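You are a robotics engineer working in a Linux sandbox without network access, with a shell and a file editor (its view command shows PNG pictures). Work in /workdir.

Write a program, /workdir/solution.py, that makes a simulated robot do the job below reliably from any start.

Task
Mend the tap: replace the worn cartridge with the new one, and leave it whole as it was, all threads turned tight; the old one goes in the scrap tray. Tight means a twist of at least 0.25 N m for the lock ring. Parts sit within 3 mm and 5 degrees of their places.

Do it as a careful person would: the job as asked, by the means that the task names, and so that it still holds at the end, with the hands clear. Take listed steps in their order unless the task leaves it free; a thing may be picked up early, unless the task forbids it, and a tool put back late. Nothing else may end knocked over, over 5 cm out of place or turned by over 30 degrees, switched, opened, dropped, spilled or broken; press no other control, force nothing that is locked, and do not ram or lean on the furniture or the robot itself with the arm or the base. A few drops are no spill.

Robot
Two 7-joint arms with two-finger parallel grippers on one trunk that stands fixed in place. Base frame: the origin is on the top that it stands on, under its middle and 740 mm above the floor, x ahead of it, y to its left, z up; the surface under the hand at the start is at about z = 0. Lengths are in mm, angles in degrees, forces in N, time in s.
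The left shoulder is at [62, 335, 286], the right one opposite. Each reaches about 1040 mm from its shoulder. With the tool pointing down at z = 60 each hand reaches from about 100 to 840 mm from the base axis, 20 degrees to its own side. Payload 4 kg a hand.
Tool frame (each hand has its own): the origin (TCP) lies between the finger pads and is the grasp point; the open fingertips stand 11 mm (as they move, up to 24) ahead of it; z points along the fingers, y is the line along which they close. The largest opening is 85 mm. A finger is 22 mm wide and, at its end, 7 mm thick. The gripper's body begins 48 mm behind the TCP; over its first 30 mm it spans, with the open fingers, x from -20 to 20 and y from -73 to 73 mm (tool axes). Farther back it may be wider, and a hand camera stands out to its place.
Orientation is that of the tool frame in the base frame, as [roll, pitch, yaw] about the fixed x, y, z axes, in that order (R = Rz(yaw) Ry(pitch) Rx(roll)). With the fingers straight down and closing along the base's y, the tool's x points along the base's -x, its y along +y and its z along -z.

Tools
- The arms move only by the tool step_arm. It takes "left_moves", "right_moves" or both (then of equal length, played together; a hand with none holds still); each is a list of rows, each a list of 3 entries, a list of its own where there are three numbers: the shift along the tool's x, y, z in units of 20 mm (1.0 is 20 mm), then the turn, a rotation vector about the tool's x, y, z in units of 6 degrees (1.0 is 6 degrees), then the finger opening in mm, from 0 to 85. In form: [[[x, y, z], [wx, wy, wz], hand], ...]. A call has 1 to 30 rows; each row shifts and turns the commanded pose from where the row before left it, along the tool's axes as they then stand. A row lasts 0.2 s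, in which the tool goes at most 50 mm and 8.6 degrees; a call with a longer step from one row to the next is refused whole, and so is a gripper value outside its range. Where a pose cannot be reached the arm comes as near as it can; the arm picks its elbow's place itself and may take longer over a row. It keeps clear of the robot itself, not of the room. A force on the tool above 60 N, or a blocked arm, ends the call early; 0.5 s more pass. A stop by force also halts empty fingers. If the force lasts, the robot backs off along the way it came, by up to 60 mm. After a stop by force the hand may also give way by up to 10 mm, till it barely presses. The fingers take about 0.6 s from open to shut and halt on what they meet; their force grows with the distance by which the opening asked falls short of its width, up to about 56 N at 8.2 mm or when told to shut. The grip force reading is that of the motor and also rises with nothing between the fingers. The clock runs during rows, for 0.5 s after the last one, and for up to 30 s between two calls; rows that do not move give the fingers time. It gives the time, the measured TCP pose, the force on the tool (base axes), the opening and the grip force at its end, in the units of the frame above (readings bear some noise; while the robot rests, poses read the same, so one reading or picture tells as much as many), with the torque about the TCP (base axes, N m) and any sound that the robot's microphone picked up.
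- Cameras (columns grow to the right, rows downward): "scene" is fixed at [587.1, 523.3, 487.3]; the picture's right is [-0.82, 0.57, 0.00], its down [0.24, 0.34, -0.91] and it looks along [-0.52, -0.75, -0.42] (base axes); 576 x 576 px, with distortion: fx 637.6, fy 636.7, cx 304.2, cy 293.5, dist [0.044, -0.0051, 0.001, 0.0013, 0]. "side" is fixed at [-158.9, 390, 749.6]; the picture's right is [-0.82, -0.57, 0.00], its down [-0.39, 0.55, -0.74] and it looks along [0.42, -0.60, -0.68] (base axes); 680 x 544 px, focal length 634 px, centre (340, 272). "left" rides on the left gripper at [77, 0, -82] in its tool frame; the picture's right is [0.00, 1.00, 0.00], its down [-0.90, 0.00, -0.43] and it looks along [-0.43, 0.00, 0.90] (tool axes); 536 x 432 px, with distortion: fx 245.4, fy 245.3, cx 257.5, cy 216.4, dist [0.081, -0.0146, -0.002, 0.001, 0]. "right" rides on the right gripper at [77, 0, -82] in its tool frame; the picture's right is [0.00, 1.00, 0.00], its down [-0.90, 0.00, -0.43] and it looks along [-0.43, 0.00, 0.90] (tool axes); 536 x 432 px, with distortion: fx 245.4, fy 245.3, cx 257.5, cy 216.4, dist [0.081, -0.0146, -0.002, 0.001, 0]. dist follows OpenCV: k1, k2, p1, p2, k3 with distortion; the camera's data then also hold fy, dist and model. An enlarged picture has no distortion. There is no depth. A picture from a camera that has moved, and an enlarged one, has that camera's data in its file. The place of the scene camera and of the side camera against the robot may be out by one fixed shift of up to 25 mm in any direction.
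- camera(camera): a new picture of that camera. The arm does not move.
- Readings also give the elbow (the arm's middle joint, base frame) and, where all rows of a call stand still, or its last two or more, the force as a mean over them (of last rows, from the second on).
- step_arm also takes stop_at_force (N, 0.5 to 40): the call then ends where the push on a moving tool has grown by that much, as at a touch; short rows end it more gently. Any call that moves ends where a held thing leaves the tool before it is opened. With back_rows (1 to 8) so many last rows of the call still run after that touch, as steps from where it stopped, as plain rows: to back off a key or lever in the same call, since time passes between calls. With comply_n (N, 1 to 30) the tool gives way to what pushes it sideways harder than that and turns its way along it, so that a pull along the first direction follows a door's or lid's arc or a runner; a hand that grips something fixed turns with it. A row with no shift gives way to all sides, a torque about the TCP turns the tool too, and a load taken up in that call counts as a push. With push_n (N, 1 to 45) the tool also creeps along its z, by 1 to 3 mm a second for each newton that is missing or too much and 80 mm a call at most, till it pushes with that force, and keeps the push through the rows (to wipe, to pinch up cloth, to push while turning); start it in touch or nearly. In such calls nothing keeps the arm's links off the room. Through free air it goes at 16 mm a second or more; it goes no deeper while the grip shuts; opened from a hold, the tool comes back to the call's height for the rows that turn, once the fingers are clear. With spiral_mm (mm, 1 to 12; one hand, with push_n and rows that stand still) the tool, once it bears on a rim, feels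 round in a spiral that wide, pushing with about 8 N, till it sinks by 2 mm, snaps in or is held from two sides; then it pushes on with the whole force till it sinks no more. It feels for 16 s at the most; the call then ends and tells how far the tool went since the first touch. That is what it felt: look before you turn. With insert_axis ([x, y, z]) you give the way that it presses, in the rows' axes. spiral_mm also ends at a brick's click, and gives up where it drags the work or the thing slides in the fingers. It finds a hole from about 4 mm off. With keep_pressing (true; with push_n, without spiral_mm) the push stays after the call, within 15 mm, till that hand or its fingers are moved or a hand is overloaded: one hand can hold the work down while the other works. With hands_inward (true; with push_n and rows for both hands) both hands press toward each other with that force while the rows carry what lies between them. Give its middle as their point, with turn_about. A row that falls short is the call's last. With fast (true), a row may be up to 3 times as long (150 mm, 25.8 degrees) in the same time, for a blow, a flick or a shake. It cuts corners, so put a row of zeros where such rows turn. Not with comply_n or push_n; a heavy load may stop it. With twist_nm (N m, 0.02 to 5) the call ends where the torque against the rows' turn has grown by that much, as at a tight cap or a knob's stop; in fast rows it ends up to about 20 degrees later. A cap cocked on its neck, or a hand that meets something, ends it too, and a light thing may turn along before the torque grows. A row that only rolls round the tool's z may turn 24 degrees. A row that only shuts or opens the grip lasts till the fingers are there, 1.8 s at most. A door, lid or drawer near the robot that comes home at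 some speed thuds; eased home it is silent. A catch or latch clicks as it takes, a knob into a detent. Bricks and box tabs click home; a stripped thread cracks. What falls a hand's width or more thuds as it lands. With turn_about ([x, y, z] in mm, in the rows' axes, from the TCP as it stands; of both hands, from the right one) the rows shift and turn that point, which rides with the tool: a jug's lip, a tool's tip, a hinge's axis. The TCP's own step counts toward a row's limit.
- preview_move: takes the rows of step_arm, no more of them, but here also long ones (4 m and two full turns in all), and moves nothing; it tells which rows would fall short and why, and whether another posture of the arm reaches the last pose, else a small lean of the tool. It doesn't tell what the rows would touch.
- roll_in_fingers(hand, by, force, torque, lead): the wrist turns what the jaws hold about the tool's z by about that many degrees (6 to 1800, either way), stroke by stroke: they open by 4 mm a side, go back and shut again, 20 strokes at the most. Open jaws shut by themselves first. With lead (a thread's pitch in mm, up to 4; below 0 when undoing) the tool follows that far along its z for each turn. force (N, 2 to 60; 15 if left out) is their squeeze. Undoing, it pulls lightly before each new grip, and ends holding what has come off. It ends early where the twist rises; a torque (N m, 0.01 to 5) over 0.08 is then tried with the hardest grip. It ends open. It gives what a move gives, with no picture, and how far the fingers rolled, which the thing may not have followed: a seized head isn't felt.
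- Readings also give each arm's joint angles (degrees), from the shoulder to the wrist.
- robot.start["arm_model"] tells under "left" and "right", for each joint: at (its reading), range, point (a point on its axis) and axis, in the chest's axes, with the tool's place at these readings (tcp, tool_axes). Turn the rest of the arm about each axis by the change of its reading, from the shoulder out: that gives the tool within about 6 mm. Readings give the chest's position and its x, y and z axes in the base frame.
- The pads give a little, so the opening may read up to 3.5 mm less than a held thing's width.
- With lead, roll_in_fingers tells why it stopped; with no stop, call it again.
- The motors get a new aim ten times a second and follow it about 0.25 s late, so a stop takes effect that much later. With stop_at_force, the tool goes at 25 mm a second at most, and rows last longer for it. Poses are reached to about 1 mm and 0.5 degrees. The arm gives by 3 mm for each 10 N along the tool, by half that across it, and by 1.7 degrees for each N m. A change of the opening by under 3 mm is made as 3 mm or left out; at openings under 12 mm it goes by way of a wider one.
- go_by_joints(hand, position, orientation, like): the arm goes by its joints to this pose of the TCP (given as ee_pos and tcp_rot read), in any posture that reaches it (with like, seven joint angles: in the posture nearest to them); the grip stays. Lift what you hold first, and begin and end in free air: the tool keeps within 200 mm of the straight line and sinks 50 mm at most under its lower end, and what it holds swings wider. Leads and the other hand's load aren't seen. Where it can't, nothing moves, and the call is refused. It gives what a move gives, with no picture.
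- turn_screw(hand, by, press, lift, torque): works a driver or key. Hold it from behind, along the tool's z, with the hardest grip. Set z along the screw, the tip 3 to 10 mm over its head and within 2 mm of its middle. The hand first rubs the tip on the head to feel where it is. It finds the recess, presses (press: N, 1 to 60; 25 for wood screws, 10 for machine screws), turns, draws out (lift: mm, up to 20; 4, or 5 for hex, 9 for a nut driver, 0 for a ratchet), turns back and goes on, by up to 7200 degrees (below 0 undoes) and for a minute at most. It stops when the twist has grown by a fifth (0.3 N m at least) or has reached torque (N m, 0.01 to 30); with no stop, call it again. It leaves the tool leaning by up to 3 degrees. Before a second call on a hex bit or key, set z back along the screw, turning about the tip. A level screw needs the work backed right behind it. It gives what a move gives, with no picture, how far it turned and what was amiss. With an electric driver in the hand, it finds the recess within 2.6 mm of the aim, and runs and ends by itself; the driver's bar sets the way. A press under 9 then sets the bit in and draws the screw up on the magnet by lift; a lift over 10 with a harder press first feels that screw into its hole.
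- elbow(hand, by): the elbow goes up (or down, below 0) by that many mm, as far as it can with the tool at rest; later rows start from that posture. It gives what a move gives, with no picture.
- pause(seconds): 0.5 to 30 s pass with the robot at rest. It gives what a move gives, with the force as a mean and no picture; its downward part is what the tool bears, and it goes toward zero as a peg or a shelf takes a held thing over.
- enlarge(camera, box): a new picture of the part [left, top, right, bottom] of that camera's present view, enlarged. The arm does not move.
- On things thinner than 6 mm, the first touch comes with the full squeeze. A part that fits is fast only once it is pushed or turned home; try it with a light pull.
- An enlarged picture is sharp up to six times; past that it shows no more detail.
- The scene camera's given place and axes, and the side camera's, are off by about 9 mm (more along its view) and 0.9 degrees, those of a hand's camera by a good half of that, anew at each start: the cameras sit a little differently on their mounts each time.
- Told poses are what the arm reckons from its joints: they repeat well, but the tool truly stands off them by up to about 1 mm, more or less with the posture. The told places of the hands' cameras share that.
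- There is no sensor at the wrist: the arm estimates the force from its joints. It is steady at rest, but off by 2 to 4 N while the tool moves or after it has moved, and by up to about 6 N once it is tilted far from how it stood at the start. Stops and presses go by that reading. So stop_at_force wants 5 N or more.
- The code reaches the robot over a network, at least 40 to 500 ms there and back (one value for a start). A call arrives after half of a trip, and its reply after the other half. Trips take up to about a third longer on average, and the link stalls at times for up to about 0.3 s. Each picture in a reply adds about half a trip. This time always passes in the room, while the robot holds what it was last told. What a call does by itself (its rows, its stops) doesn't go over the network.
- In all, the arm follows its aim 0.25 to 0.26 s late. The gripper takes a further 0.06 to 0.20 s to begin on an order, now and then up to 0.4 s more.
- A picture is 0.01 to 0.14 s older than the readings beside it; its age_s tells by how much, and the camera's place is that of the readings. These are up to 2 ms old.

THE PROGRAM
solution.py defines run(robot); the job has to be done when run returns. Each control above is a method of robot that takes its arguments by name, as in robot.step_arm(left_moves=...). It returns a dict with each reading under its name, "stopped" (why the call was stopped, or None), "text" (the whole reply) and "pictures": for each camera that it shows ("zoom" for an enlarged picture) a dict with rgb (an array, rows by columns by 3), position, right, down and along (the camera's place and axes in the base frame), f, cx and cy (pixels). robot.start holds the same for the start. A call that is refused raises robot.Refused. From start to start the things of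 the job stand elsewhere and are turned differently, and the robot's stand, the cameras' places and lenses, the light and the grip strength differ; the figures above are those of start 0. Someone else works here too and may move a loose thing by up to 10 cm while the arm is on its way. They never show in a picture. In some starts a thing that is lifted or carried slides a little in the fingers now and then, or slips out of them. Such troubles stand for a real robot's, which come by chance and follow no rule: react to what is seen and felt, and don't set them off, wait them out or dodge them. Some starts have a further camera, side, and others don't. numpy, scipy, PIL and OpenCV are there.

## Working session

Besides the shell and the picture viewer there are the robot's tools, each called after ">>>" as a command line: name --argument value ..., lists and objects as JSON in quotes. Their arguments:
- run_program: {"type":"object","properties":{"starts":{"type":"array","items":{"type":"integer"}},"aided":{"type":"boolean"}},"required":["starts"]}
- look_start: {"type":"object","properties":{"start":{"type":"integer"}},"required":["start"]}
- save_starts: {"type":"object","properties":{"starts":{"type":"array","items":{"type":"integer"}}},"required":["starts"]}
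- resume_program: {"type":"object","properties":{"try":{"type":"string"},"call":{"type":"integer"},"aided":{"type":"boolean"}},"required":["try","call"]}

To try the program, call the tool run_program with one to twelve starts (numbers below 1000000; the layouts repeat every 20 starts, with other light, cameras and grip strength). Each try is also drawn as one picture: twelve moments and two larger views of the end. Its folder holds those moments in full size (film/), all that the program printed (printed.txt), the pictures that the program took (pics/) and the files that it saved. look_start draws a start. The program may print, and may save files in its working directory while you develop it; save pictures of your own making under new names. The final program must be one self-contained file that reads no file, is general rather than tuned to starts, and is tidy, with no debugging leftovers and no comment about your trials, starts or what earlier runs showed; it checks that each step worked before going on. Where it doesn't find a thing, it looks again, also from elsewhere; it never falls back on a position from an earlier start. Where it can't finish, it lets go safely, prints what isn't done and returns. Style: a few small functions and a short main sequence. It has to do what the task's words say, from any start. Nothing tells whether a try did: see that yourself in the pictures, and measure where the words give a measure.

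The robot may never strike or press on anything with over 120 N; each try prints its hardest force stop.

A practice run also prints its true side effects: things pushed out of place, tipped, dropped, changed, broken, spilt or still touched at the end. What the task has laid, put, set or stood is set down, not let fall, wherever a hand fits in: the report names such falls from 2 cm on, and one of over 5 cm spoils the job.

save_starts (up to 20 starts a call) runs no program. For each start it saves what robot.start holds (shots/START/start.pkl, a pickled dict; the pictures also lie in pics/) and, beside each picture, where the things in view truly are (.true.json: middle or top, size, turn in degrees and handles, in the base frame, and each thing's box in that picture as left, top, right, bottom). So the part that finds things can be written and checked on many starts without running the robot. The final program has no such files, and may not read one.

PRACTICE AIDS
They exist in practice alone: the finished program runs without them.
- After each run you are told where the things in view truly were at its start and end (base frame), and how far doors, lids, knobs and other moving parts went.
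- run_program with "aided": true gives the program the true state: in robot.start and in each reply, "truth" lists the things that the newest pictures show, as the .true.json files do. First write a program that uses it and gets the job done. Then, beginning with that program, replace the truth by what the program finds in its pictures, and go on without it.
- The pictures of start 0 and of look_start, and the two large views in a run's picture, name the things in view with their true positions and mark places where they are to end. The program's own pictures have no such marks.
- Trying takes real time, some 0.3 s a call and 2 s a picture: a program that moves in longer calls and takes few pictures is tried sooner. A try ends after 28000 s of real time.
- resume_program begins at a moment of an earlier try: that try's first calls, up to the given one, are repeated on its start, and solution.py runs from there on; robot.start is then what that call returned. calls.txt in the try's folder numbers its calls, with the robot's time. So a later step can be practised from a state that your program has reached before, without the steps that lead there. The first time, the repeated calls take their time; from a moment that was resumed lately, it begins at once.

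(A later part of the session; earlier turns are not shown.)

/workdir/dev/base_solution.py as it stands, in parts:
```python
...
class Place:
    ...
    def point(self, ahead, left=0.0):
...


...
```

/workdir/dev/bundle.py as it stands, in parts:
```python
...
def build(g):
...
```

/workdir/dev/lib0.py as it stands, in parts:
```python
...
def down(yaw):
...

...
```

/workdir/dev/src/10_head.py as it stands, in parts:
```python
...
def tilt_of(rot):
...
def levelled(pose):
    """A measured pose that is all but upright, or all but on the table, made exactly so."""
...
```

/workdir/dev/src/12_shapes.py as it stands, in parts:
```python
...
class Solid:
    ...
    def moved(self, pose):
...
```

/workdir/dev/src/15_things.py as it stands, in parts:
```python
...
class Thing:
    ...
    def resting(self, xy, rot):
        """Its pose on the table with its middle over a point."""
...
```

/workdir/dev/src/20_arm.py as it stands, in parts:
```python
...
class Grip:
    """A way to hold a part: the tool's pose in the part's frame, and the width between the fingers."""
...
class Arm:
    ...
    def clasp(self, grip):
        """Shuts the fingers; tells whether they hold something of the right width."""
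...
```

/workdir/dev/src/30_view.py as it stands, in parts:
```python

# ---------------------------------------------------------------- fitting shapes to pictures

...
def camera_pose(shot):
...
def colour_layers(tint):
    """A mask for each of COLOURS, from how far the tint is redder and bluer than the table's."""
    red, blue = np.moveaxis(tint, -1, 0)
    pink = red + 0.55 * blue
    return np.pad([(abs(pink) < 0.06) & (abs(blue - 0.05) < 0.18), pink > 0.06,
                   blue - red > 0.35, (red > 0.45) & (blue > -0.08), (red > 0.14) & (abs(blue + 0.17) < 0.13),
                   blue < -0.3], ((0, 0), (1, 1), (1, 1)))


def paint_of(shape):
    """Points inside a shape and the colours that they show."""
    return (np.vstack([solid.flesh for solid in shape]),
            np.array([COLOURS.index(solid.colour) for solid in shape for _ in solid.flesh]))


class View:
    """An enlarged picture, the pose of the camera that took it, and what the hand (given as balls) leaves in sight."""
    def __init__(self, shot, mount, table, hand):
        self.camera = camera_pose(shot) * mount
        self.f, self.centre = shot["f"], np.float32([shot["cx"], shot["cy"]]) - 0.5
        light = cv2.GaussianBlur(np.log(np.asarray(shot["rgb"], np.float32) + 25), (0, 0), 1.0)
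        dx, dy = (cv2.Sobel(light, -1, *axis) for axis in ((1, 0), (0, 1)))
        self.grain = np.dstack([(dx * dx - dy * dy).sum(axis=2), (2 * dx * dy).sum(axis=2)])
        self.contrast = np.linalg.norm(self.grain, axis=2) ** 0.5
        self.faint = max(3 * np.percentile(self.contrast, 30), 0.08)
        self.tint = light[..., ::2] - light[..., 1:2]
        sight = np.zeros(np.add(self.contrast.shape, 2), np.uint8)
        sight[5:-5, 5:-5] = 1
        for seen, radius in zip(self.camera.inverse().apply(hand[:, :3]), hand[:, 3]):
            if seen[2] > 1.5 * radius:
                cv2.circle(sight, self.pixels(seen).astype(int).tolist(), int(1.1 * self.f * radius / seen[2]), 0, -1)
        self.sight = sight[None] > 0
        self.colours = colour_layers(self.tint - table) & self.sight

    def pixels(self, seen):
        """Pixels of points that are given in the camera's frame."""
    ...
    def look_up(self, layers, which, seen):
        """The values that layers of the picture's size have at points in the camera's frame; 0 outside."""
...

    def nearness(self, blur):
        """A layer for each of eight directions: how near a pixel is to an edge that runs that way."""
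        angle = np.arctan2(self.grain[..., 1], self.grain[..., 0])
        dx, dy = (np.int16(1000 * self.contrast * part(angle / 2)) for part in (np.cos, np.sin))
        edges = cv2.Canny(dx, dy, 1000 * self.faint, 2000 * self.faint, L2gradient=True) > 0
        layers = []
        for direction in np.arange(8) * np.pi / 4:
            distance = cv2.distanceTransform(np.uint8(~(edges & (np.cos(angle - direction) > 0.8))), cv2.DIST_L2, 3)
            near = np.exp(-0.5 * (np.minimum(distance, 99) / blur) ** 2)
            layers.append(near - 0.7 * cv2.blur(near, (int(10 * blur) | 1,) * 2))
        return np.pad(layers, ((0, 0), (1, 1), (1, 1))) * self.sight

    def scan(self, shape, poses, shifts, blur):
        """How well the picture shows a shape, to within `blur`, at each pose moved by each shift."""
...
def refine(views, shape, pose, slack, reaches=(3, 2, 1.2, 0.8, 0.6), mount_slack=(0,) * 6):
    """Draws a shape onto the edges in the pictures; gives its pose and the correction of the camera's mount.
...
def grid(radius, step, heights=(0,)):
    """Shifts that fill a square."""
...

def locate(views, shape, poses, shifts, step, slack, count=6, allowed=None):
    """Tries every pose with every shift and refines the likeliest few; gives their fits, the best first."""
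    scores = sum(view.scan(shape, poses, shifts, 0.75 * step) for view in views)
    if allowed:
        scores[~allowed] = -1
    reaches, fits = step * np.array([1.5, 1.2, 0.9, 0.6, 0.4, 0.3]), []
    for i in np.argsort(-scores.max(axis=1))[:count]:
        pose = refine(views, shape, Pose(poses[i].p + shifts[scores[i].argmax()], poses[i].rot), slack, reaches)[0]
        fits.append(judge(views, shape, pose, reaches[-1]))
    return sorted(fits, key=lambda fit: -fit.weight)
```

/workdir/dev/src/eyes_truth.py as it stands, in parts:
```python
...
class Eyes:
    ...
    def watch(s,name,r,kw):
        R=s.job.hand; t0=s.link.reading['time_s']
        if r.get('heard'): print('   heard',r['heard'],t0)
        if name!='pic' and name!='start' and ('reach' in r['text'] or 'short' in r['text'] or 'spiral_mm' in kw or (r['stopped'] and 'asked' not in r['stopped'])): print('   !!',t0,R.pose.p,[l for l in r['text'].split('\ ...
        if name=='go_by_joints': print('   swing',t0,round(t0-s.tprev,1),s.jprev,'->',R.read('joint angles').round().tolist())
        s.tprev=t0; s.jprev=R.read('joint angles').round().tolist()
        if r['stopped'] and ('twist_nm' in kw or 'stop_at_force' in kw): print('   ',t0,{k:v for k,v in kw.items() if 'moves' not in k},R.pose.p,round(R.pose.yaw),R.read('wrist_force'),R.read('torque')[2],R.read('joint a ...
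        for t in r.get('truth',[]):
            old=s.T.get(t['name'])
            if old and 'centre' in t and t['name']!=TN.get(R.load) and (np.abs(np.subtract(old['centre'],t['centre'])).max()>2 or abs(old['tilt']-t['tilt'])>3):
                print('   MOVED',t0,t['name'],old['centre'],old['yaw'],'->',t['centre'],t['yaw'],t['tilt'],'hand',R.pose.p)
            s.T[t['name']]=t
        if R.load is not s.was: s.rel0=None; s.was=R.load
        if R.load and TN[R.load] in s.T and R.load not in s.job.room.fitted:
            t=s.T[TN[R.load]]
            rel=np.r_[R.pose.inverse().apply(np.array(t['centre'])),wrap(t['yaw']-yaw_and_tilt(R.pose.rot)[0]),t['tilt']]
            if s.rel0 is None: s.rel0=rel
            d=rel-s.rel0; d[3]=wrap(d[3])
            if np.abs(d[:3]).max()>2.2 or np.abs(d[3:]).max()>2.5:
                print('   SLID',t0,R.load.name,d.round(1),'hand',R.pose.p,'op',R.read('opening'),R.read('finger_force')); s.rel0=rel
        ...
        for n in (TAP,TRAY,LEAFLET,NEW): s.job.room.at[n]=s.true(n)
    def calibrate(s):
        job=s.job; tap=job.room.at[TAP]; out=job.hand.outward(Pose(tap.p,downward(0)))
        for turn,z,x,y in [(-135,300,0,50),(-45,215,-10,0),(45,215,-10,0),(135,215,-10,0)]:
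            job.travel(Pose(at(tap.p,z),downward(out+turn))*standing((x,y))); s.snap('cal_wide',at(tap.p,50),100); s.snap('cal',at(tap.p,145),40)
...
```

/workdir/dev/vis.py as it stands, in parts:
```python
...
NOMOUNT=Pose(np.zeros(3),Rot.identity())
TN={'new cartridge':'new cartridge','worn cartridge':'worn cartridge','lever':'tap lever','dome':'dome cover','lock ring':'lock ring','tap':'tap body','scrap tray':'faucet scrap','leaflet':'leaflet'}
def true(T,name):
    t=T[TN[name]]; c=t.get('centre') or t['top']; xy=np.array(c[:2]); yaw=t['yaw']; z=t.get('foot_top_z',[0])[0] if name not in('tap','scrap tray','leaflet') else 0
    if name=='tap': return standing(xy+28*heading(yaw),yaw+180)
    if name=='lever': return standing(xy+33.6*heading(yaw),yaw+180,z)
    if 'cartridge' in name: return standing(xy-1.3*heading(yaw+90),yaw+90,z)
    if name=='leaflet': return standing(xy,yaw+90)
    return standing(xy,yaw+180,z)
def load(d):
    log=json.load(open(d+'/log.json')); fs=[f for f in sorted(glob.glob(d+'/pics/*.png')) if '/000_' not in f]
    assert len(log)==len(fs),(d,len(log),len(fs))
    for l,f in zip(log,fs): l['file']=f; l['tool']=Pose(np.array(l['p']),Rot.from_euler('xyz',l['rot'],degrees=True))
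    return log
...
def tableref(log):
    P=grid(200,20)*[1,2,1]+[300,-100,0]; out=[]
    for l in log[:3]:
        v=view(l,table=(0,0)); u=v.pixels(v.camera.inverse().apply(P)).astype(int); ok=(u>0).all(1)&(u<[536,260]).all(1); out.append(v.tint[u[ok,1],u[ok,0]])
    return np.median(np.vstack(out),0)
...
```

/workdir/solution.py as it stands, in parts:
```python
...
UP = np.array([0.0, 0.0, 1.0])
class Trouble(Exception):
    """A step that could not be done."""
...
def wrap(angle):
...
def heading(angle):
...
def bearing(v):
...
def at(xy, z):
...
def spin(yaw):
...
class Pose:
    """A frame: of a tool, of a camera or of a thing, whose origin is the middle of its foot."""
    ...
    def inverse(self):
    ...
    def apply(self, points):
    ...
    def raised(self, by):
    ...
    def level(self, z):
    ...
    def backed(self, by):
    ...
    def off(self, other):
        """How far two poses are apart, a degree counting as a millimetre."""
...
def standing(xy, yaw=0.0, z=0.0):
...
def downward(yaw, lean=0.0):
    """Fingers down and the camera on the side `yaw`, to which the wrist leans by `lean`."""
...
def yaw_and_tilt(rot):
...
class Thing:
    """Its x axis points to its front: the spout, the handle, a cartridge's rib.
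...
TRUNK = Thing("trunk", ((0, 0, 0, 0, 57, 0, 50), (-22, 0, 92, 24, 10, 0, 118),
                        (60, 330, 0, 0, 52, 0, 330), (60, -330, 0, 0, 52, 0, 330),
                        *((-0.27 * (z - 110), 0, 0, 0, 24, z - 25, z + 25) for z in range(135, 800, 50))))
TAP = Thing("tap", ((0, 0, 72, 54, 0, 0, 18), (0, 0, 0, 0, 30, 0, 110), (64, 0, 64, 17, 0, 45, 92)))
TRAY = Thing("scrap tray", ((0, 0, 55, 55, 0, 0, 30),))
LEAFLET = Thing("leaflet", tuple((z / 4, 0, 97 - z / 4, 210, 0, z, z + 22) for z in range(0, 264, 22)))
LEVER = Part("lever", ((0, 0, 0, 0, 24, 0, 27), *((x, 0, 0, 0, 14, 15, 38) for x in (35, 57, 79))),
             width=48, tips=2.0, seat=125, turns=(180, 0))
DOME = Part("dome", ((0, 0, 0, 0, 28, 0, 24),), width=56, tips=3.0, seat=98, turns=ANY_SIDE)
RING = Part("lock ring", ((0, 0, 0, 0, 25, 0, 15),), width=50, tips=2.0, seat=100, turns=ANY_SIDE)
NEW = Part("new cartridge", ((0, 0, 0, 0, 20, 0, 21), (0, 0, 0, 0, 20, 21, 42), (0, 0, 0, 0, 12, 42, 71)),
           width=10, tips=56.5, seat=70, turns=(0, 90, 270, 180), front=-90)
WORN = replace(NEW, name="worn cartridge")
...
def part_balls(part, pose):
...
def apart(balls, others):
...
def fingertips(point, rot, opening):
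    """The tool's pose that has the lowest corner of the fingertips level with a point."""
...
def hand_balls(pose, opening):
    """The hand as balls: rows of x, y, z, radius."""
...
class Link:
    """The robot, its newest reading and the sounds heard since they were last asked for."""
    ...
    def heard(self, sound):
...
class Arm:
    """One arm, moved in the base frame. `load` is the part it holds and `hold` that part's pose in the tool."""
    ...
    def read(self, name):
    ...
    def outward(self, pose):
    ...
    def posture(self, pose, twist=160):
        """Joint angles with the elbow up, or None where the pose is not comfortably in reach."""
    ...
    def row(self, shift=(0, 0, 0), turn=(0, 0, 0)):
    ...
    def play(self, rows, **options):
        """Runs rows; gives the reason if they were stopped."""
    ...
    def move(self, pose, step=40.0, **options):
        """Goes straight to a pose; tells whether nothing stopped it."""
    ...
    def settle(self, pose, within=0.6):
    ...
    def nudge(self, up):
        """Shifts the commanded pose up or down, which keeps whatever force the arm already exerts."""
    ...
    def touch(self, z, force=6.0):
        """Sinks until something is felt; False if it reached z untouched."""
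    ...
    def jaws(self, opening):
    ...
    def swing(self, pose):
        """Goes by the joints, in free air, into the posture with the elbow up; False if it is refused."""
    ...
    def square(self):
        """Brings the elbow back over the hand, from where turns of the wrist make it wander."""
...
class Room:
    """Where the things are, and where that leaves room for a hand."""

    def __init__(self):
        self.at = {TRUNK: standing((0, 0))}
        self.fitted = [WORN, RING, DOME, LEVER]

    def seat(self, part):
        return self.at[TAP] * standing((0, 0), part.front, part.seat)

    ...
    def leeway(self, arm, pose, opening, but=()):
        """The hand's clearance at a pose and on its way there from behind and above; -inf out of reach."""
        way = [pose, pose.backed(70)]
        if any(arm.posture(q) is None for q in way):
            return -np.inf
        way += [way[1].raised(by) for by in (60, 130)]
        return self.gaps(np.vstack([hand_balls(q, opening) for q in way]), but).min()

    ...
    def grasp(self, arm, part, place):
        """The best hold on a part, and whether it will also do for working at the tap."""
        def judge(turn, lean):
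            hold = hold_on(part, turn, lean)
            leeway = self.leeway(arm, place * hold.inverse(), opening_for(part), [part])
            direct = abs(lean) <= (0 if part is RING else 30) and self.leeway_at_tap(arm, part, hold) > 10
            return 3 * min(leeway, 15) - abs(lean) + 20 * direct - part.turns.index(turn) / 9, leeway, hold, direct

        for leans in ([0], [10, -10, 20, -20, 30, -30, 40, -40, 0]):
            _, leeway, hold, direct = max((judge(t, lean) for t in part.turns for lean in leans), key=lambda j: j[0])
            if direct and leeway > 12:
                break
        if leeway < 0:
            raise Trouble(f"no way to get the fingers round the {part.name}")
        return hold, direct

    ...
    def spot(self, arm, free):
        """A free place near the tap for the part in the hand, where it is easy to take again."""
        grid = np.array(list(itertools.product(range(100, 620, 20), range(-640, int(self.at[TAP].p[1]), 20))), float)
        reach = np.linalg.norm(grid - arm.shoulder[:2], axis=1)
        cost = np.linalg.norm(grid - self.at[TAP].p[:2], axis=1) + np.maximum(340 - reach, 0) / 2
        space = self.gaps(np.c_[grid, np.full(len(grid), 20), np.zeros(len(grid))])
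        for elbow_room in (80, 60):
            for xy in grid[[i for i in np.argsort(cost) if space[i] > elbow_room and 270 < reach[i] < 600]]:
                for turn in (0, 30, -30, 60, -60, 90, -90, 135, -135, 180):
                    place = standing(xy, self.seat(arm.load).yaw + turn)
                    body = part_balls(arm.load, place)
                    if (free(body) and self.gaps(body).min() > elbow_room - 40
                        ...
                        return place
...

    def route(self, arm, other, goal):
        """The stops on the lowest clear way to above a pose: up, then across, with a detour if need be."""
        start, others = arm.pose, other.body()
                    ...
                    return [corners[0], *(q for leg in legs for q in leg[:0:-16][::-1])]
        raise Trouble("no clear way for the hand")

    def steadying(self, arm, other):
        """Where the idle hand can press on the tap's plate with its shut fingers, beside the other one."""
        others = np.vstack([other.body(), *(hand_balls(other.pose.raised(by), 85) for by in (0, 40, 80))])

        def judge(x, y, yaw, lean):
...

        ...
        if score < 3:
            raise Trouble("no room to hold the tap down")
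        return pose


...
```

```bash
cd /workdir; python3 - <<'E'
p='dev/src/30_view.py'; s=open(p).read()
s=s.replace('''    red, blue = np.moveaxis(tint, -1, 0)
    pink = red + 0.55 * blue
    return np.pad([(abs(pink) < 0.06) & (abs(blue - 0.05) < 0.18), pink > 0.06,
                   blue - red > 0.35, (red > 0.45) & (blue > -0.08), (red > 0.14) & (abs(blue + 0.17) < 0.13),
                   blue < -0.3], ((0, 0), (1, 1), (1, 1)))''','''    red, blue = tint
    pink = red + 0.55 * blue
    return np.array([(abs(pink) < 0.06) & (abs(blue - 0.05) < 0.18), pink > 0.06, blue - red > 0.35,
                     (red > 0.45) & (blue > -0.08), (red > 0.14) & (abs(blue + 0.17) < 0.13), blue < -0.3])''')
s=s.replace('''def paint_of''','''def framed(layers):
    return np.pad(layers, ((0, 0), (1, 1), (1, 1)))


def paint_of''')
s=s.replace("self.tint = light[..., ::2] - light[..., 1:2]","self.tint = framed([light[..., 0] - light[..., 1], light[..., 2] - light[..., 1]])")
s=s.replace('''        self.colours = colour_layers(self.tint - table) & self.sight
''','''        self.sort_colours(table)

    def sort_colours(self, table):
        self.colours = colour_layers(self.tint - table[:, None, None]) & self.sight
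''')
s=s.replace("return np.pad(layers, ((0, 0), (1, 1), (1, 1))) * self.sight","return framed(layers) * self.sight")
s=s.replace('''    def nearness(''','''    def sample(self, layers, which, points):
        return self.look_up(layers, which, self.camera.inverse().apply(points))

    def nearness(''')
i=s.index('def locate')
s=s[:i]+'''def locate(views, shape, poses, shifts, step, slack, count=4):
    """Tries every pose with every shift, refines the likeliest few and gives the best fit."""
    scores = sum(view.scan(shape, poses, shifts, 0.75 * step) for view in views)
    reaches, fits = step * np.array([1.5, 1.2, 0.9, 0.6, 0.4, 0.3]), []
    for i in np.argsort(-scores.max(axis=1))[:count]:
        pose = refine(views, shape, Pose(poses[i].p + shifts[scores[i].argmax()], poses[i].rot), slack, reaches)[0]
        fits.append(judge(views, shape, pose, reaches[-1]))
    return max(fits, key=lambda fit: fit.weight)
'''
open(p,'w').write(s)
p='dev/vis.py'; s=open(p).read()
s=s.replace("v=view(l,table=(0,0)); u=v.pixels(v.camera.inverse().apply(P)).astype(int); ok=(u>0).all(1)&(u<[536,260]).all(1); out.append(v.tint[u[ok,1],u[ok,0]])","v=view(l,table=(0,0)); out.append(v.sample(v.tint,slice(None),P[v.sample(v.sight,0,P)]).T)")
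open(p,'w').write(s)
E
cat > dev/src/35_room.py <<'E'


# ---------------------------------------------------------------- planning

HIGH = 440.0
REST = {"left": Pose(np.array([320.0, 560.0, 400.0]), downward(130)),
        "right": Pose(np.array([480.0, -400.0, 400.0]), downward(0))}


def grip_on(part, turn, lean=0.0):
    """The grip on an upright part with the camera on a given side."""
    return Grip(part, fingertips(part.tips * UP, downward(turn, lean), part.width), part.width)


def grips_across(part, place):
    """The grips from above on a part that has toppled."""
    for (height, slope, width), turn, lean in itertools.product(part.spans, range(0, 360, 15), range(-170, 180, 10)):
        rot = place.rot * spin(turn) * Rot.from_euler("x", slope, degrees=True) * downward(0, lean)
        if tilt_of(rot) > 108 and abs(rot.apply([0, 1, 0])[2]) < 0.3 and not (slope and turn):
            tips = place.apply(height * UP) + rot.apply(9 * UP)
            yield Grip(part, place.inverse() * fingertips(at(tips, max(tips[2] - 8, 3)), rot, width), width)


def righted(grip):
    """The most upright way in which a hand with this grip can set the part down."""
    return min((downward(0, lean) * grip.tool.rot.inv() for lean in sorted(range(-45, 46), key=abs)),
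               key=lambda rot: round(tilt_of(rot)))


class Room:
    """Where the things are, and where that leaves room for a hand."""

    def __init__(self):
        self.at = {TRUNK: standing((0, 0))}
        self.fitted = [WORN, RING, DOME, LEVER]

    def seat(self, part):
        return self.at[TAP] * standing((0, 0), part.front, part.seat)

    def shape(self, thing):
        """What a thing looks like at present."""
        fitted = self.fitted if thing is TAP else []
        return thing.shape + tuple(s.moved(standing((0, 0), p.front, p.seat)) for p in fitted for s in p.shape)

    def things(self):
        return {**self.at, **{part: self.seat(part) for part in self.fitted if TAP in self.at}}

    def gaps(self, balls, but=()):
        return np.min([gaps(balls, thing, pose) for thing, pose in self.things().items() if thing not in but], axis=0)

    def leeway(self, arm, pose, opening, but=()):
        """The hand's clearance at a pose and on its way there from behind and above; -inf out of reach."""
        way = [pose, pose.backed(70)]
        if any(arm.posture(q) is None for q in way):
            return -np.inf
        balls = np.vstack([hand_balls(q, opening) for q in way + [way[1].raised(by) for by in (60, 130)]])
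        over_table = (balls[:, 2] - balls[:, 3])[balls[:, 3] > 6].min()
        return min(self.gaps(balls, but).min(), 4 * over_table)

    def leeway_at_tap(self, arm, grip):
        return self.leeway(arm, self.seat(grip.part) * grip.tool, grip.opening, [TAP, grip.part, *self.fitted])

    def grasp(self, arm, part, place):
        """The best grip on a loose part, and whether it will also do for working at the tap."""
        def upright(turn, lean):
            grip = grip_on(part, turn, lean)
            leeway = self.leeway(arm, place * grip.tool, grip.opening, [part])
            direct = abs(lean) <= (0 if part is RING else 30) and self.leeway_at_tap(arm, grip) > 10
            return 3 * min(leeway, 15) - abs(lean) + 20 * direct - part.turns.index(turn) / 9, leeway, grip, direct

        def toppled(grip):
            pose = place * grip.tool
            leeway = min(self.leeway(arm, pose, grip.opening, [part]),
                         4 * gaps(hand_balls(pose, grip.opening), part, place).min() + 16)
            lean, slant = 180 - tilt_of(grip.tool.rot), abs(pose.rot.apply([0, 1, 0])[2])
            ease = tilt_of(pose.rot) / 3 - 2 * max(lean - 40, 0) - lean / 3 - 100 * slant
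            return (3 * min(leeway, 15) + ease if leeway > 0 else -np.inf), leeway, grip, False

        best = None
        if tilt_of(place.rot) < 20:
            for leans in ([0], [10, -10, 20, -20, 30, -30, 40, -40, 0]):
                best = max((upright(turn, lean) for turn in part.turns for lean in leans), key=lambda j: j[0])
                if best[3] and best[1] > 12:
                    break
        if best is None or best[1] < 0:
            best = max(map(toppled, grips_across(part, place)), key=lambda j: j[0])
        if best[1] < 0:
            raise Trouble(f"no way to get the fingers round the {part.name}")
        return best[2:]

    def plain(self, arm, grip, place):
        """Whether a part can be taken like this and brought to the tap."""
        return min(self.leeway(arm, place * grip.tool, grip.opening), self.leeway_at_tap(arm, grip)) > 20

    def spot(self, arm, free):
        """A free place near the tap for the part in the hand, where it is easy to take again."""
        grip, part, rot = arm.grip, arm.grip.part, righted(arm.grip)
        places = np.array(list(itertools.product(range(100, 620, 20), range(-640, int(self.at[TAP].p[1]), 20))), float)
        balls = np.c_[places, np.full(len(places), 20), np.zeros(len(places))]
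        reach, space = np.linalg.norm(places - arm.shoulder[:2], axis=1), self.gaps(balls)
        cost = np.linalg.norm(places - self.at[TAP].p[:2], axis=1) + np.maximum(340 - reach, 0) / 2
        cost += 2 * np.maximum(170 - gaps(balls, LEAFLET, self.at[LEAFLET]), 0)
        for elbow_room in (80, 60):
            for xy in places[[i for i in np.argsort(cost) if space[i] > elbow_room and 270 < reach[i] < 600]]:
                for turn in (0, 30, -30, 60, -60, 90, -90, 135, -135, 180):
                    yaw = self.seat(part).yaw + turn
                    place = levelled(part.resting(xy, spin(yaw - Pose(UP, rot).yaw) * rot))
                    body = part_balls(part, place)
                    if (free(body) and self.gaps(body).min() > elbow_room - 40
                            and self.leeway(arm, place * grip.tool, grip.opening) > 20
                            and any(self.plain(arm, grip_on(part, t), standing(xy, yaw)) for t in part.turns)):
                        return place
        raise Trouble(f"no free place for the {part.name}")

    def in_tray(self, arm):
        """The best place in the tray for the part in the hand."""
        grip, tray, rot = arm.grip, self.at[TRAY], righted(arm.grip)
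        places = [tray * levelled(grip.part.resting(xy, spin(yaw) * rot)).raised(4) for yaw in range(0, 360, 30)
                  for xy in [np.zeros(2), *(22 * heading(a) for a in range(0, 360, 45))]]
        return max(places, key=lambda q: min(self.leeway(arm, q * grip.tool, grip.opening, [TRAY]), 30)
                   - np.linalg.norm(grip.part.middle(q)[:2] - tray.p[:2]) / 10)

    def scrapped(self):
        return WORN in self.at and np.abs(self.at[TRAY].inverse().apply(WORN.middle(self.at[WORN]))).max() < 40

    def route(self, arm, other, goal):
        """The stops on the lowest clear way to above a pose: up, then across, with a detour if need be."""
        start, others = arm.pose, other.body()
        turning_points = [start.p, goal.p, *(arm.shoulder + at(330 * heading(a * arm.sign), 0) for a in (0, 35, -35))]
        detours = [[]] + [[Pose(p, rot)] for p in turning_points for rot in (goal.rot, start.rot)]
        heights = np.arange(max(arm.z, goal.p[2]), max(arm.z, HIGH) + 25, 25)
        for margin, detour, z in itertools.product((20, 5), detours, heights):
            corners = [q.level(z) for q in (start, *detour, goal)]
            legs = [arm.line(a, b, 25) for a, b in zip(corners, corners[1:])]
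            across = [q for leg in legs for q in leg]
            if all(arm.posture(q, 180) for q in across):
                balls = np.vstack([arm.balls(q) for q in across])
                if min(self.gaps(balls).min(), apart(balls, others), (balls[:, 2] - balls[:, 3]).min() + 10) > margin:
                    return [corners[0], *(q for leg in legs for q in leg[:0:-16][::-1])]
        raise Trouble("no clear way for the hand")

    def stations(self, arm, point):
        """Poses from which the hand's camera looks down on a point, each from another side."""
        out = arm.outward(Pose(point, downward(0)))
        for turn in (-90, 90, 0, 150, -150, 45, -45):
            poses = [Pose(at(point[:2] - pull * heading(out), z), downward(out + turn)) * standing((40, 0))
                     for z, pull in ((300, 0), (300, 60), (260, 130), (330, -70))]
            clear = (q for q in poses if arm.posture(q) and self.gaps(hand_balls(q, 85)).min() > 30)
            yield from itertools.islice(clear, 1)

    def steadying(self, arm, other):
        """Where the idle hand can press on the tap's plate with its shut fingers, beside the other one."""
        others = np.vstack([other.body(), *(hand_balls(other.pose.raised(by), 85) for by in (0, 40, 80))])

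        def rate(x, y, yaw, lean):
            pose = fingertips(self.at[TAP].apply([x, y, 18]), downward(yaw, lean), 0)
            way = [pose.raised(by) for by in (0, 50, 100, 170, 240)]
            if any(arm.posture(q) is None for q in way):
                return -np.inf, pose
            balls = np.vstack([hand_balls(q, 0) for q in way])
            clear = min(self.gaps(balls[balls[:, 2] > 36]).min() + 8, apart(hand_balls(pose, 0), others), 22)
            return clear - abs(wrap(yaw - bearing(arm.shoulder - pose.p))) / 20, pose

        points = [(x, side * y) for x, y in ((58, 42), (25, 45)) for side in (1, -1)]
        score, pose = max((rate(x, y, yaw, lean) for x, y in points for yaw in range(0, 360, 15)
                           for lean in (20, 30, 40)), key=lambda j: j[0])
        if score < 3:
            raise Trouble("no room to hold the tap down")
        return pose
E
cat > dev/src/40_eyes.py <<'E'


# ---------------------------------------------------------------- looking

OVERVIEW = [Pose(at(xy, HIGH), downward(yaw)) for xy, yaw in (((340, -300), 0), ((300, 80), 90), ((220, -100), 180))]
TILES = np.array([(x, y) for x in (50, 250, 450, 650) for y in (-600, -400, -200, 0, 200, 400)], float)
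MOUNT_SLACK = (4, 4, 4, 0.4, 0.4, 0.4)
SEEN = 0.45


class Eyes:
    """Finds the things with the working hand's camera and enters them in the room."""

    def __init__(self, hand, room, travel):
        self.hand, self.room, self.travel = hand, room, travel
        self.lens = hand.link.reading["pictures"][hand.side]
        self.camera = hand.pose.inverse() * camera_pose(self.lens)
        self.mount, self.table, self.overview = standing((0, 0)), np.zeros(2), []

    def look(self, point=None, radius=0.0, at_held=False):
        """The whole view, or an enlarged one of what lies round a point."""
        hand, size = self.hand, np.array(self.lens["rgb"].shape[1::-1])
        box = np.r_[0, 0, size]
        if point is not None:
            seen = (hand.pose * self.camera * self.mount).inverse().apply(point)
            scale = self.lens["f"] / max(seen[2], 50)
            middle = np.clip(scale * seen[:2] + [self.lens["cx"], self.lens["cy"]], 20, size - 20)
            box = np.r_[np.maximum(middle - scale * radius, 0), np.minimum(middle + scale * radius, size)]
        shot = hand.link.robot.enlarge(camera=hand.side, box=box.astype(int).tolist())["pictures"]["zoom"]
        hidden = hand_balls(hand.pose, hand.read("opening")) if at_held else hand.balls(hand.pose)
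        return View(shot, self.mount, self.table, hidden)

    def look_from(self, station, point=None, radius=0.0):
        self.travel(station)
        return self.look(point, radius)

    def sweep(self, thing, views, step, tiles=TILES):
        """The likeliest place of a thing on each tile of the table, the best first."""
        shape, slack = self.room.shape(thing), (step, step, 0, 0, 0, 8)
        fits = [locate(views, shape, [thing.resting(xy, rot) for rot in thing.rests], grid(100, step), step, slack, 3)
                for xy in tiles]
        return sorted(fits, key=lambda fit: -fit.share)

    # at the start

    def calibrate(self, views, reaches):
        """Finds out how the camera sits on the hand, from views of the tap; tells whether they now agree."""
        shape, slack = self.room.shape(TAP), (reaches[0] / 2, reaches[0] / 2, 0, 0, 0, reaches[0] / 3)
        self.room.at[TAP], change = refine(views, shape, self.room.at[TAP], slack, reaches, MOUNT_SLACK)
        self.mount *= change
        for view in {*views, *self.overview}:
            view.camera *= change
        return judge(views, shape, self.room.at[TAP], reaches[-1]).share > SEEN

    def circle_tap(self):
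        tap, views = self.room.at[TAP].p, []
        out = self.hand.outward(Pose(tap, downward(0)))
        for turn, z, aside in ((-135, 300, (0, 50)), (-45, 215, (-10, 0)), (45, 215, (-10, 0)), (135, 215, (-10, 0))):
            self.travel(Pose(at(tap, z), downward(out + turn)) * standing(aside))
            views += [self.look(at(tap, 50), 100), self.look(at(tap, 145), 40)]
        return views

    def find_tap(self):
        tiles = TILES
        for _ in range(2):
            self.room.at[TAP] = self.sweep(TAP, self.overview, 10, tiles)[0].pose
            tiles, found = [self.room.at[TAP].p[:2]], self.calibrate(self.overview, (20, 15, 15, 10, 10, 7, 5, 4))
        self.room.at[LEAFLET] = self.sweep(LEAFLET, self.overview, 16, TILES[TILES[:, 0] > 400])[0].pose
        return found and self.calibrate(self.circle_tap(), (10, 8, 6, 5, 4, 3, 2, 1.5, 1, 0.8, 0.6))

    def survey(self):
        """Looks over the table, from other places if need be, till the tap, the tray and the cartridge are found."""
        floor = grid(200, 20) * [1, 2, 1] + [300, -100, 0]
        for aside in (standing((0, 0)), standing((-30, 40), 30), standing((-30, -40), -30)):
            self.mount = standing((0, 0))
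            self.overview = [self.look_from(station * aside) for station in OVERVIEW]
            tints = [v.sample(v.tint, slice(None), floor[v.sample(v.sight, 0, floor)]) for v in self.overview]
            self.table = np.median(np.hstack(tints), axis=1)
            for view in self.overview:
                view.sort_colours(self.table)
            if self.find_tap():
                return self.search(TRAY), self.search(NEW)
        raise Trouble("the tap cannot be found")

    # on the way

    def inspect(self, thing, point):
        """Looks at a place from two sides; tells whether the thing is there, however it lies."""
        stations = itertools.islice(self.room.stations(self.hand, point), 2)
        views = [self.look_from(station, point, 100 if thing in (LEVER, TRAY) else 65) for station in stations]
        if not views:
            return False
        yaw = self.room.at[thing].yaw if thing in self.room.at else 0
        poses = [thing.resting(point[:2], spin(yaw) * rot) for rot in thing.rests]
        heights, slack = ((0,), (3, 3, 0, 0, 0, 6)) if thing is TRAY else ((0, 9, 18), (3, 3, 3, 4, 4, 6))
        fit = locate(views, thing.shape, poses, grid(24, 3, heights), 3, slack, 12)
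        if fit.share > SEEN:
            self.room.at[thing] = levelled(fit.pose)
        return fit.share > SEEN

    def glances(self, thing):
        """Views in which to seek a thing, with the tiles to seek on: round its last place first, then everywhere."""
        if thing in self.room.at:
            last = thing.middle(self.room.at[thing])
            for station in itertools.islice(self.room.stations(self.hand, last), 2):
                yield [self.look_from(station)], last[:2] + grid(300, 200)[:, :2]
        else:
            yield self.overview, TILES
        for station in OVERVIEW:
            yield [self.look_from(station)], TILES[np.linalg.norm(TILES - station.p[:2], axis=1) < 420]

    def search(self, thing):
        for views, tiles in self.glances(thing):
            for fit in self.sweep(thing, views, 10 if thing is TRAY else 5, tiles)[:3]:
                if fit.share > 0.2 and self.inspect(thing, thing.middle(fit.pose)):
                    return
        raise Trouble(f"the {thing.name} cannot be found")

    def measure(self, thing):
        """Takes a close look at a thing; tells whether it is still where it was thought to be."""
        before = self.room.at[thing]
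        view = self.look(before.apply([25 * (thing is LEVER), 0, thing.waist]), 80 if thing in (LEVER, TRAY) else 55)
        fit = locate([view], thing.shape, [before], grid(8, 2), 3 if thing is TRAY else 2, (3, 3, 0, 0, 0, 6))
        if fit.share < SEEN or fit.pose.off(before) > 8:
            return False
        self.room.at[thing] = fit.pose
        return True

    def measure_tap(self):
        """Measures the tap afresh; tells whether it could be made out."""
        before, shape = self.room.at[TAP], self.room.shape(TAP)
        views = [self.look(at(before.p, 50), 100), self.look(at(before.p, 122), 42)]
        fit = judge(views, shape, refine(views, shape, before, (3, 3, 0, 0, 0, 2), (6, 4, 3, 2, 1.2, 0.8, 0.6))[0], 0.6)
        if fit.share < SEEN:
            poses = [before * standing((0, 0), yaw) for yaw in range(-20, 21, 4)]
            fit = locate(views, shape, poses, grid(45, 3), 3, (3, 3, 0, 0, 0, 3))
        if fit.share > SEEN:
            self.room.at[TAP] = fit.pose
        return fit.share > SEEN

    def measure_grip(self):
        """Sees how the part sits in the fingers, in which it may have slid."""
        tool, grip = self.hand.pose, self.hand.grip
        held = tool * grip.tool.inverse()
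        view = self.look(grip.part.middle(held), 44, at_held=True)
        slides = np.outer(np.arange(-10, 11), tool.rot.apply(UP))
        fit = locate([view], grip.part.shape, [held], slides, 2, (1.5, 1.5, 2, 1.5, 1.5, 3))
        if fit.share > SEEN:
            self.hand.grip = replace(grip, tool=fit.pose.inverse() * tool)

    def free(self, balls):
        """Whether the table was seen to be bare under and round some balls."""
        points = np.vstack([at(ball, 0) + (ball[3] + 25) * grid(1, 0.25) for ball in balls])
        return np.any([view.sample(view.colours, 0, points) for view in self.overview], axis=0).mean() > 0.9
E
cat > dev/src/50_job.py <<'E'


# ---------------------------------------------------------------- the job

STROKE, PITCH, TIGHT = 230.0, 2.0, 0.65


class Job:
    def __init__(self, robot):
        self.link = Link(robot)
        self.hand, self.helper = Arm(self.link, "right"), Arm(self.link, "left")
        self.room = Room()
        self.eyes = Eyes(self.hand, self.room, self.travel)
        self.thread, self.steadied = 0.0, False

    def travel(self, goal, arm=None):
        """Takes a hand to a pose in free air; an arm that gets stuck starts afresh from its place of rest."""
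        arm = arm or self.hand
        for _ in range(3):
            stops = self.room.route(arm, self.helper if arm is self.hand else self.hand, goal)
            if all(arm.reach(stop) and arm.square() for stop in stops) and arm.reach(goal):
                return
            arm.move(arm.pose.level(HIGH))
            arm.swing(REST[arm.side]) or arm.swing(arm.pose)
        raise Trouble("a place is out of the hand's reach")

    def prepare(self):
        for arm in (self.helper, self.hand):
            arm.move(arm.pose.raised(50))
            if not arm.swing(REST[arm.side]):
                self.travel(REST[arm.side], arm)
        self.eyes.survey()

    # taking

    def over_tap(self, tool, height):
        """Hovers over a pose at the tap, a little back so that the camera sees its top, and measures the tap."""
        for attempt in range(5):
            before = self.room.at[TAP]
            self.travel((before * tool * standing((-20 if self.hand.grip else 0, 0))).raised(height + 15 * attempt))
            if self.eyes.measure_tap() and self.room.at[TAP].off(before) < 4:
                return self.room.at[TAP] * tool
        raise Trouble("the tap cannot be made out")

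    def close_on(self, grip, pose):
        """Feels its way down round a part and grips it; tells whether the part is between the fingers."""
        hand = self.hand
        hand.move(pose.backed(35), 15)
        if hand.move(pose, 5, stop_at_force=8):
            hand.settle(pose)
            if hand.clasp(grip):
                return True
        hand.move(pose.backed(70), 15)
        return False

    def take_off(self, part):
        hand, room = self.hand, self.room
        if part is RING:
            grip = grip_on(part, hand.outward(Pose(room.at[TAP].p, downward(0))) - STROKE / 2 - room.at[TAP].yaw)
        else:
            grip = max((grip_on(part, turn) for turn in part.turns), key=lambda g: min(room.leeway_at_tap(hand, g), 20))
        hand.opening = grip.opening
        for _ in range(4):
            pose = self.over_tap(standing((0, 0), part.front, part.seat) * grip.tool, 75)
            if not self.close_on(grip, pose):
                continue
            if self.unscrew(pose) if part is RING else self.pull(26 if part is WORN else 3):
                room.fitted.remove(part)
                hand.move(pose.raised(155 - part.seat if part is not WORN else 52), 10)
                return
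            self.steady()
        raise Trouble(f"the {part.name} does not come off")

    def pull(self, stroke):
        """Pulls the gripped part up till it has come `stroke` and hangs free; gives up before the tap lifts."""
        hand, start, idle = self.hand, self.hand.pose, self.hand.lift
        while True:
            hand.nudge(1.0 if hand.z - start.p[2] < 2 else 2.5)
            risen, force = hand.z - start.p[2], idle - hand.lift
            if risen > stroke and force < 8:
                return True
            if force > (45 if self.steadied else 21) or risen > stroke + (10 if self.steadied else 3):
                hand.touch(start.p[2] - 3, force)
                return False

    def steady(self):
        """Has the left hand press the tap's plate down, while the right one waits aside."""
        helper, pose = self.helper, self.room.steadying(self.helper, self.hand)
        self.let_go()
        if self.steadied:
            return
        self.travel(REST["right"])
        helper.opening, self.steadied = 0, True
        self.travel(pose.raised(110), helper)
        helper.move(pose.raised(20), 15)
        idle = helper.lift
        helper.touch(pose.p[2] - 8)
        for _ in range(8):
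            if helper.lift - idle < 18:
                helper.nudge(-1.5)

    def release_tap(self):
        if self.steadied:
            self.travel(REST["right"])
            self.helper.move(self.helper.pose.raised(110), 15)
            self.travel(REST["left"], self.helper)
            self.steadied = False

    def pick_up(self, part):
        """Takes a loose part; tells whether that grip will do at the tap."""
        hand, room = self.hand, self.room
        for attempt in range(8):
            grip, direct = room.grasp(hand, part, room.at[part])
            hand.opening = grip.opening
            self.travel((room.at[part] * grip.tool).backed(75))
            if self.eyes.measure(part) and self.close_on(grip, room.at[part] * grip.tool):
                del room.at[part]
                hand.move(hand.pose.raised(30), 10)
                return direct
            self.eyes.search(part)
        raise Trouble(f"the {part.name} cannot be picked up")

    # screwing

    def regrip(self, pose):
        self.hand.jaws(RING.width + 12)
        self.hand.move(pose, 10)
        self.hand.settle(pose, 0.8)
        if not self.hand.clasp(grip_on(RING, 0)):
            raise Trouble("the fingers missed the lock ring")

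    def turn(self, angle, rate, torque):
        """Screws in (undoes below 0), following the thread; gives the angle turned and whether it got stiff."""
        hand, before = self.hand, self.hand.pose.yaw
        n = int(np.ceil(abs(angle) / rate))
        stopped = hand.play([hand.row([0, 0, PITCH * angle / 360 / n], [0, 0, angle / n])] * n, twist_nm=torque)
        return (np.sign(angle) * (before - hand.pose.yaw) + 45) % 360 - 45, bool(stopped)

    def unscrew(self, start):
        """Undoes the ring stroke by stroke, under a light pull that frees it at the thread's end."""
        hand, turned = self.hand, 0.0
        for stroke in range(12):
            self.thread = turned
            if stroke:
                self.regrip(start.raised(PITCH * turned / 360))
                hand.nudge(2.0)
            else:
                turned += self.turn(-10, 2, 1.5)[0]
            turned += self.turn(-STROKE + 10 * (stroke == 0), 12, 1.0)[0]
            z = hand.z
            if z - start.p[2] > 4.5:
                hand.nudge(3)
                if hand.z - z > 1.5:
                    return True
                hand.nudge(-3)
        raise Trouble("the lock ring does not come off")

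    def tighten(self, home):
        """Screws the ring down, slowly towards the thread's end, till the wrist feels that it is tight."""
        hand, turned = self.hand, 0.0
        for stroke in range(12):
            self.regrip(home.raised(6 - PITCH * turned / 360))
            hand.nudge(-0.5 if stroke else -2.0)
            angle, stiff = self.turn(STROKE, 12 if turned + STROKE < self.thread + 30 else 4, 0.35)
            turned += angle
            for _ in range(16 * stiff):
                hand.play([hand.row(turn=[0, 0, 1.5])])
                if hand.read("torque")[2] > TIGHT:
                    if turned < self.thread - 180:
                        raise Trouble("the lock ring binds before it is home")
                    return
        raise Trouble("the lock ring does not get tight")

    # putting

    def let_go(self):
        self.hand.jaws(self.hand.grip.opening)
        self.hand.move(self.hand.pose.backed(75), 20)

    def set_down(self, place):
        """Lowers the part till it stands, lets go and looks that it stays; False if something is in the way."""
        hand, part = self.hand, self.hand.grip.part
        pose = place * hand.grip.tool
        hand.move(pose.raised(15), 20)
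        if not hand.touch(pose.p[2] - 10) or hand.z > pose.p[2] + 8:
            hand.move(pose.raised(75), 20)
            return False
        self.let_go()
        self.room.at[part] = place
        if not self.eyes.measure(part):
            self.eyes.search(part)
        return True

    def park(self):
        """Sets the part in the hand down on a free patch of the table."""
        part = self.hand.grip.part
        for _ in range(3):
            place = self.room.spot(self.hand, self.eyes.free)
            self.travel((place * self.hand.grip.tool).raised(45))
            self.eyes.measure_grip()
            if self.set_down(place):
                return True
            self.room.at[Thing(f"something at {place.p}", part.blocks)] = place
        raise Trouble(f"the {part.name} cannot be set down")

    def scrap(self):
        """Stands the worn cartridge in the tray."""
        hand, room = self.hand, self.room
        for _ in range(5):
            place = room.in_tray(hand)
            self.travel((place * hand.grip.tool).raised(75))
            self.eyes.measure_grip()
            if self.eyes.measure(TRAY) and self.set_down(place):
                return room.scrapped()
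            self.eyes.search(TRAY)
        raise Trouble("the worn cartridge cannot be put into the tray")

    def lower_into_tap(self, part):
        """Lines the part up over the tap and lowers it; gives the tool's pose with it home, None if it sticks."""
        hand, room = self.hand, self.room
        front = part.front
        if part is RING:
            start = hand.outward(Pose(room.at[TAP].p, downward(0))) + STROKE / 2
            front = start - room.at[TAP].yaw - hand.grip.tool.yaw
        seat = standing((0, 0), front, part.seat)
        clear = (114 if part is NEW else 145) - part.seat
        self.over_tap(seat * hand.grip.tool, clear + 55)
        self.eyes.measure_grip()
        pose = room.at[TAP] * seat * hand.grip.tool
        hand.move(pose.raised(clear + 15), 15)
        hand.move(pose.raised(clear), 8)
        hand.settle(pose.raised(clear), 0.5)
        rest = pose.p[2] + {RING: 6, NEW: 22}.get(part, 1.5)
        hand.touch(rest - 6)
        if hand.z > rest + 3.5:
            hand.play([hand.row()] * 3, push_n=8, spiral_mm=3)
            hand.touch(rest - 6)
        if hand.z < rest + 3.5:
            rot = pose.rot if part is NEW else downward(pose.yaw)
            return fingertips(room.seat(part).apply(part.tips * UP), rot, part.width)
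        hand.move(pose.raised(clear + 15), 10)
        return None

    def press(self, part, home):
        """Presses the dome or the lever home with the fingertips, till it snaps."""
        hand = self.hand
        gap, top = (30.0, 24.5) if part is DOME else (0.0, 26.5)
        tips = fingertips(self.room.seat(part).apply(top * UP), home.rot, gap)
        hand.jaws(hand.grip.opening)
        hand.move(tips.raised(18), 20)
        hand.jaws(gap)
        idle = hand.lift
        hand.touch(tips.p[2] - 4)
        snapped = self.link.heard("snap")
        while not snapped and hand.lift - idle < 50 and hand.z > tips.p[2] - 6:
            hand.nudge(-1.2)
            snapped = self.link.heard("snap")
        hand.move(tips.raised(50), 20)
        if not snapped:
            raise Trouble(f"the {part.name} does not snap home")

    def push_in(self, home):
        """Pushes the cartridge down to the floor of its bore."""
        hand = self.hand
        for force in (25, 38):
            hand.touch(home.p[2] - 12, force)
            if hand.z < home.p[2] + 2.5:
                return
        raise Trouble("the new cartridge does not go home")

    def fit(self):
        """Builds the part in the hand into the tap."""
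        part = self.hand.grip.part
        self.link.heard("snap")
        home = next(filter(None, (self.lower_into_tap(part) for _ in range(4))), None)
        if home is None:
            raise Trouble(f"the {part.name} does not go onto the tap")
        self.room.fitted.append(part)
        if part in (DOME, LEVER):
            self.press(part, home)
        else:
            self.tighten(home) if part is RING else self.push_in(home)
            self.let_go()
        return True

    def retrieve(self, part):
        """Finds out where a part has fallen."""
        if part in self.room.fitted:
            self.room.fitted.remove(part)
        self.room.at[part] = standing(self.hand.pose.p)
        self.hand.opening = 85.0
        self.hand.move(self.hand.pose.level(max(self.hand.z, 260)))
        self.release_tap()
        self.eyes.search(part)

    def bring(self, part, put):
        """Takes a part and puts it where it belongs, fetching it again if it slips out on the way."""
        for _ in range(8):
            try:
                if part in self.room.fitted:
                    self.take_off(part)
                elif part is WORN and self.room.scrapped():
                    return None
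                elif not self.pick_up(part) and put == self.fit:
                    self.park()
                    self.eyes.search(part)
                    continue
                if put():
                    return self.release_tap()
            except Dropped as mishap:
                print(mishap)
                self.retrieve(part)
        raise Trouble(f"the {part.name} cannot be kept in the fingers")

    def withdraw(self):
        """Sets down whatever is still held and takes the hands clear."""
        hand = self.hand
        with suppress(Trouble, self.link.robot.Refused):
            if hand.grip and hand.grip.part not in self.room.fitted:
                hand.move(hand.pose.raised(60), 10, stop_at_force=15)
                self.park()
        with suppress(Trouble):
            if hand.grip:
                hand.touch(0)
        hand.jaws(85)
        hand.move(hand.pose.level(max(hand.z, 320)), 25)
        with suppress(Trouble):
            self.release_tap()


def run(robot):
    job = Job(robot)
    steps = [(LEVER, job.park), (DOME, job.park), (RING, job.park), (WORN, job.scrap),
             (NEW, job.fit), (RING, job.fit), (DOME, job.fit), (LEVER, job.fit)]
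    try:
        job.prepare()
        while steps:
            job.bring(*steps[0])
            del steps[0]
    except (Trouble, robot.Refused) as trouble:
        print(f"Stopped: {trouble}. Not done: " + ", ".join(f"{put.__name__} the {part.name}" for part, put in steps))
    job.withdraw()
E
cat > dev/tail_log.py <<'E'


# ================= development only: logging
import json,builtins,time as _time
np.set_printoptions(precision=1,suppress=True,linewidth=200)
def print(*a):
    line=' '.join(str(x) for x in a)
    open('log.txt','a').write(line+'\n')
    if 'slipped' in line or line.lstrip().startswith(('Stopped',)): builtins.print(line[:200])
TN={NEW:'new cartridge',WORN:'worn cartridge',LEVER:'tap lever',DOME:'dome cover',RING:'lock ring',TAP:'tap body',TRAY:'faucet scrap',LEAFLET:'leaflet'}
D=type('D',(),{})(); D.T={}; D.log=[]; D.job=None; D.t=0; D.tag=''; D.was=None; D.rel0=None
def true(thing):
    t=D.T.get(TN.get(thing))
    if not t: return None
    c=t.get('centre') or t['top']; xy=np.array(c[:2]); yaw=t['yaw']; z=t.get('foot_top_z',[0])[0] if isinstance(thing,Part) else 0
    if thing is TAP: return standing(xy+28*heading(yaw),yaw+180)
    if thing is LEVER: return standing(xy+33.6*heading(yaw),yaw+180,z)
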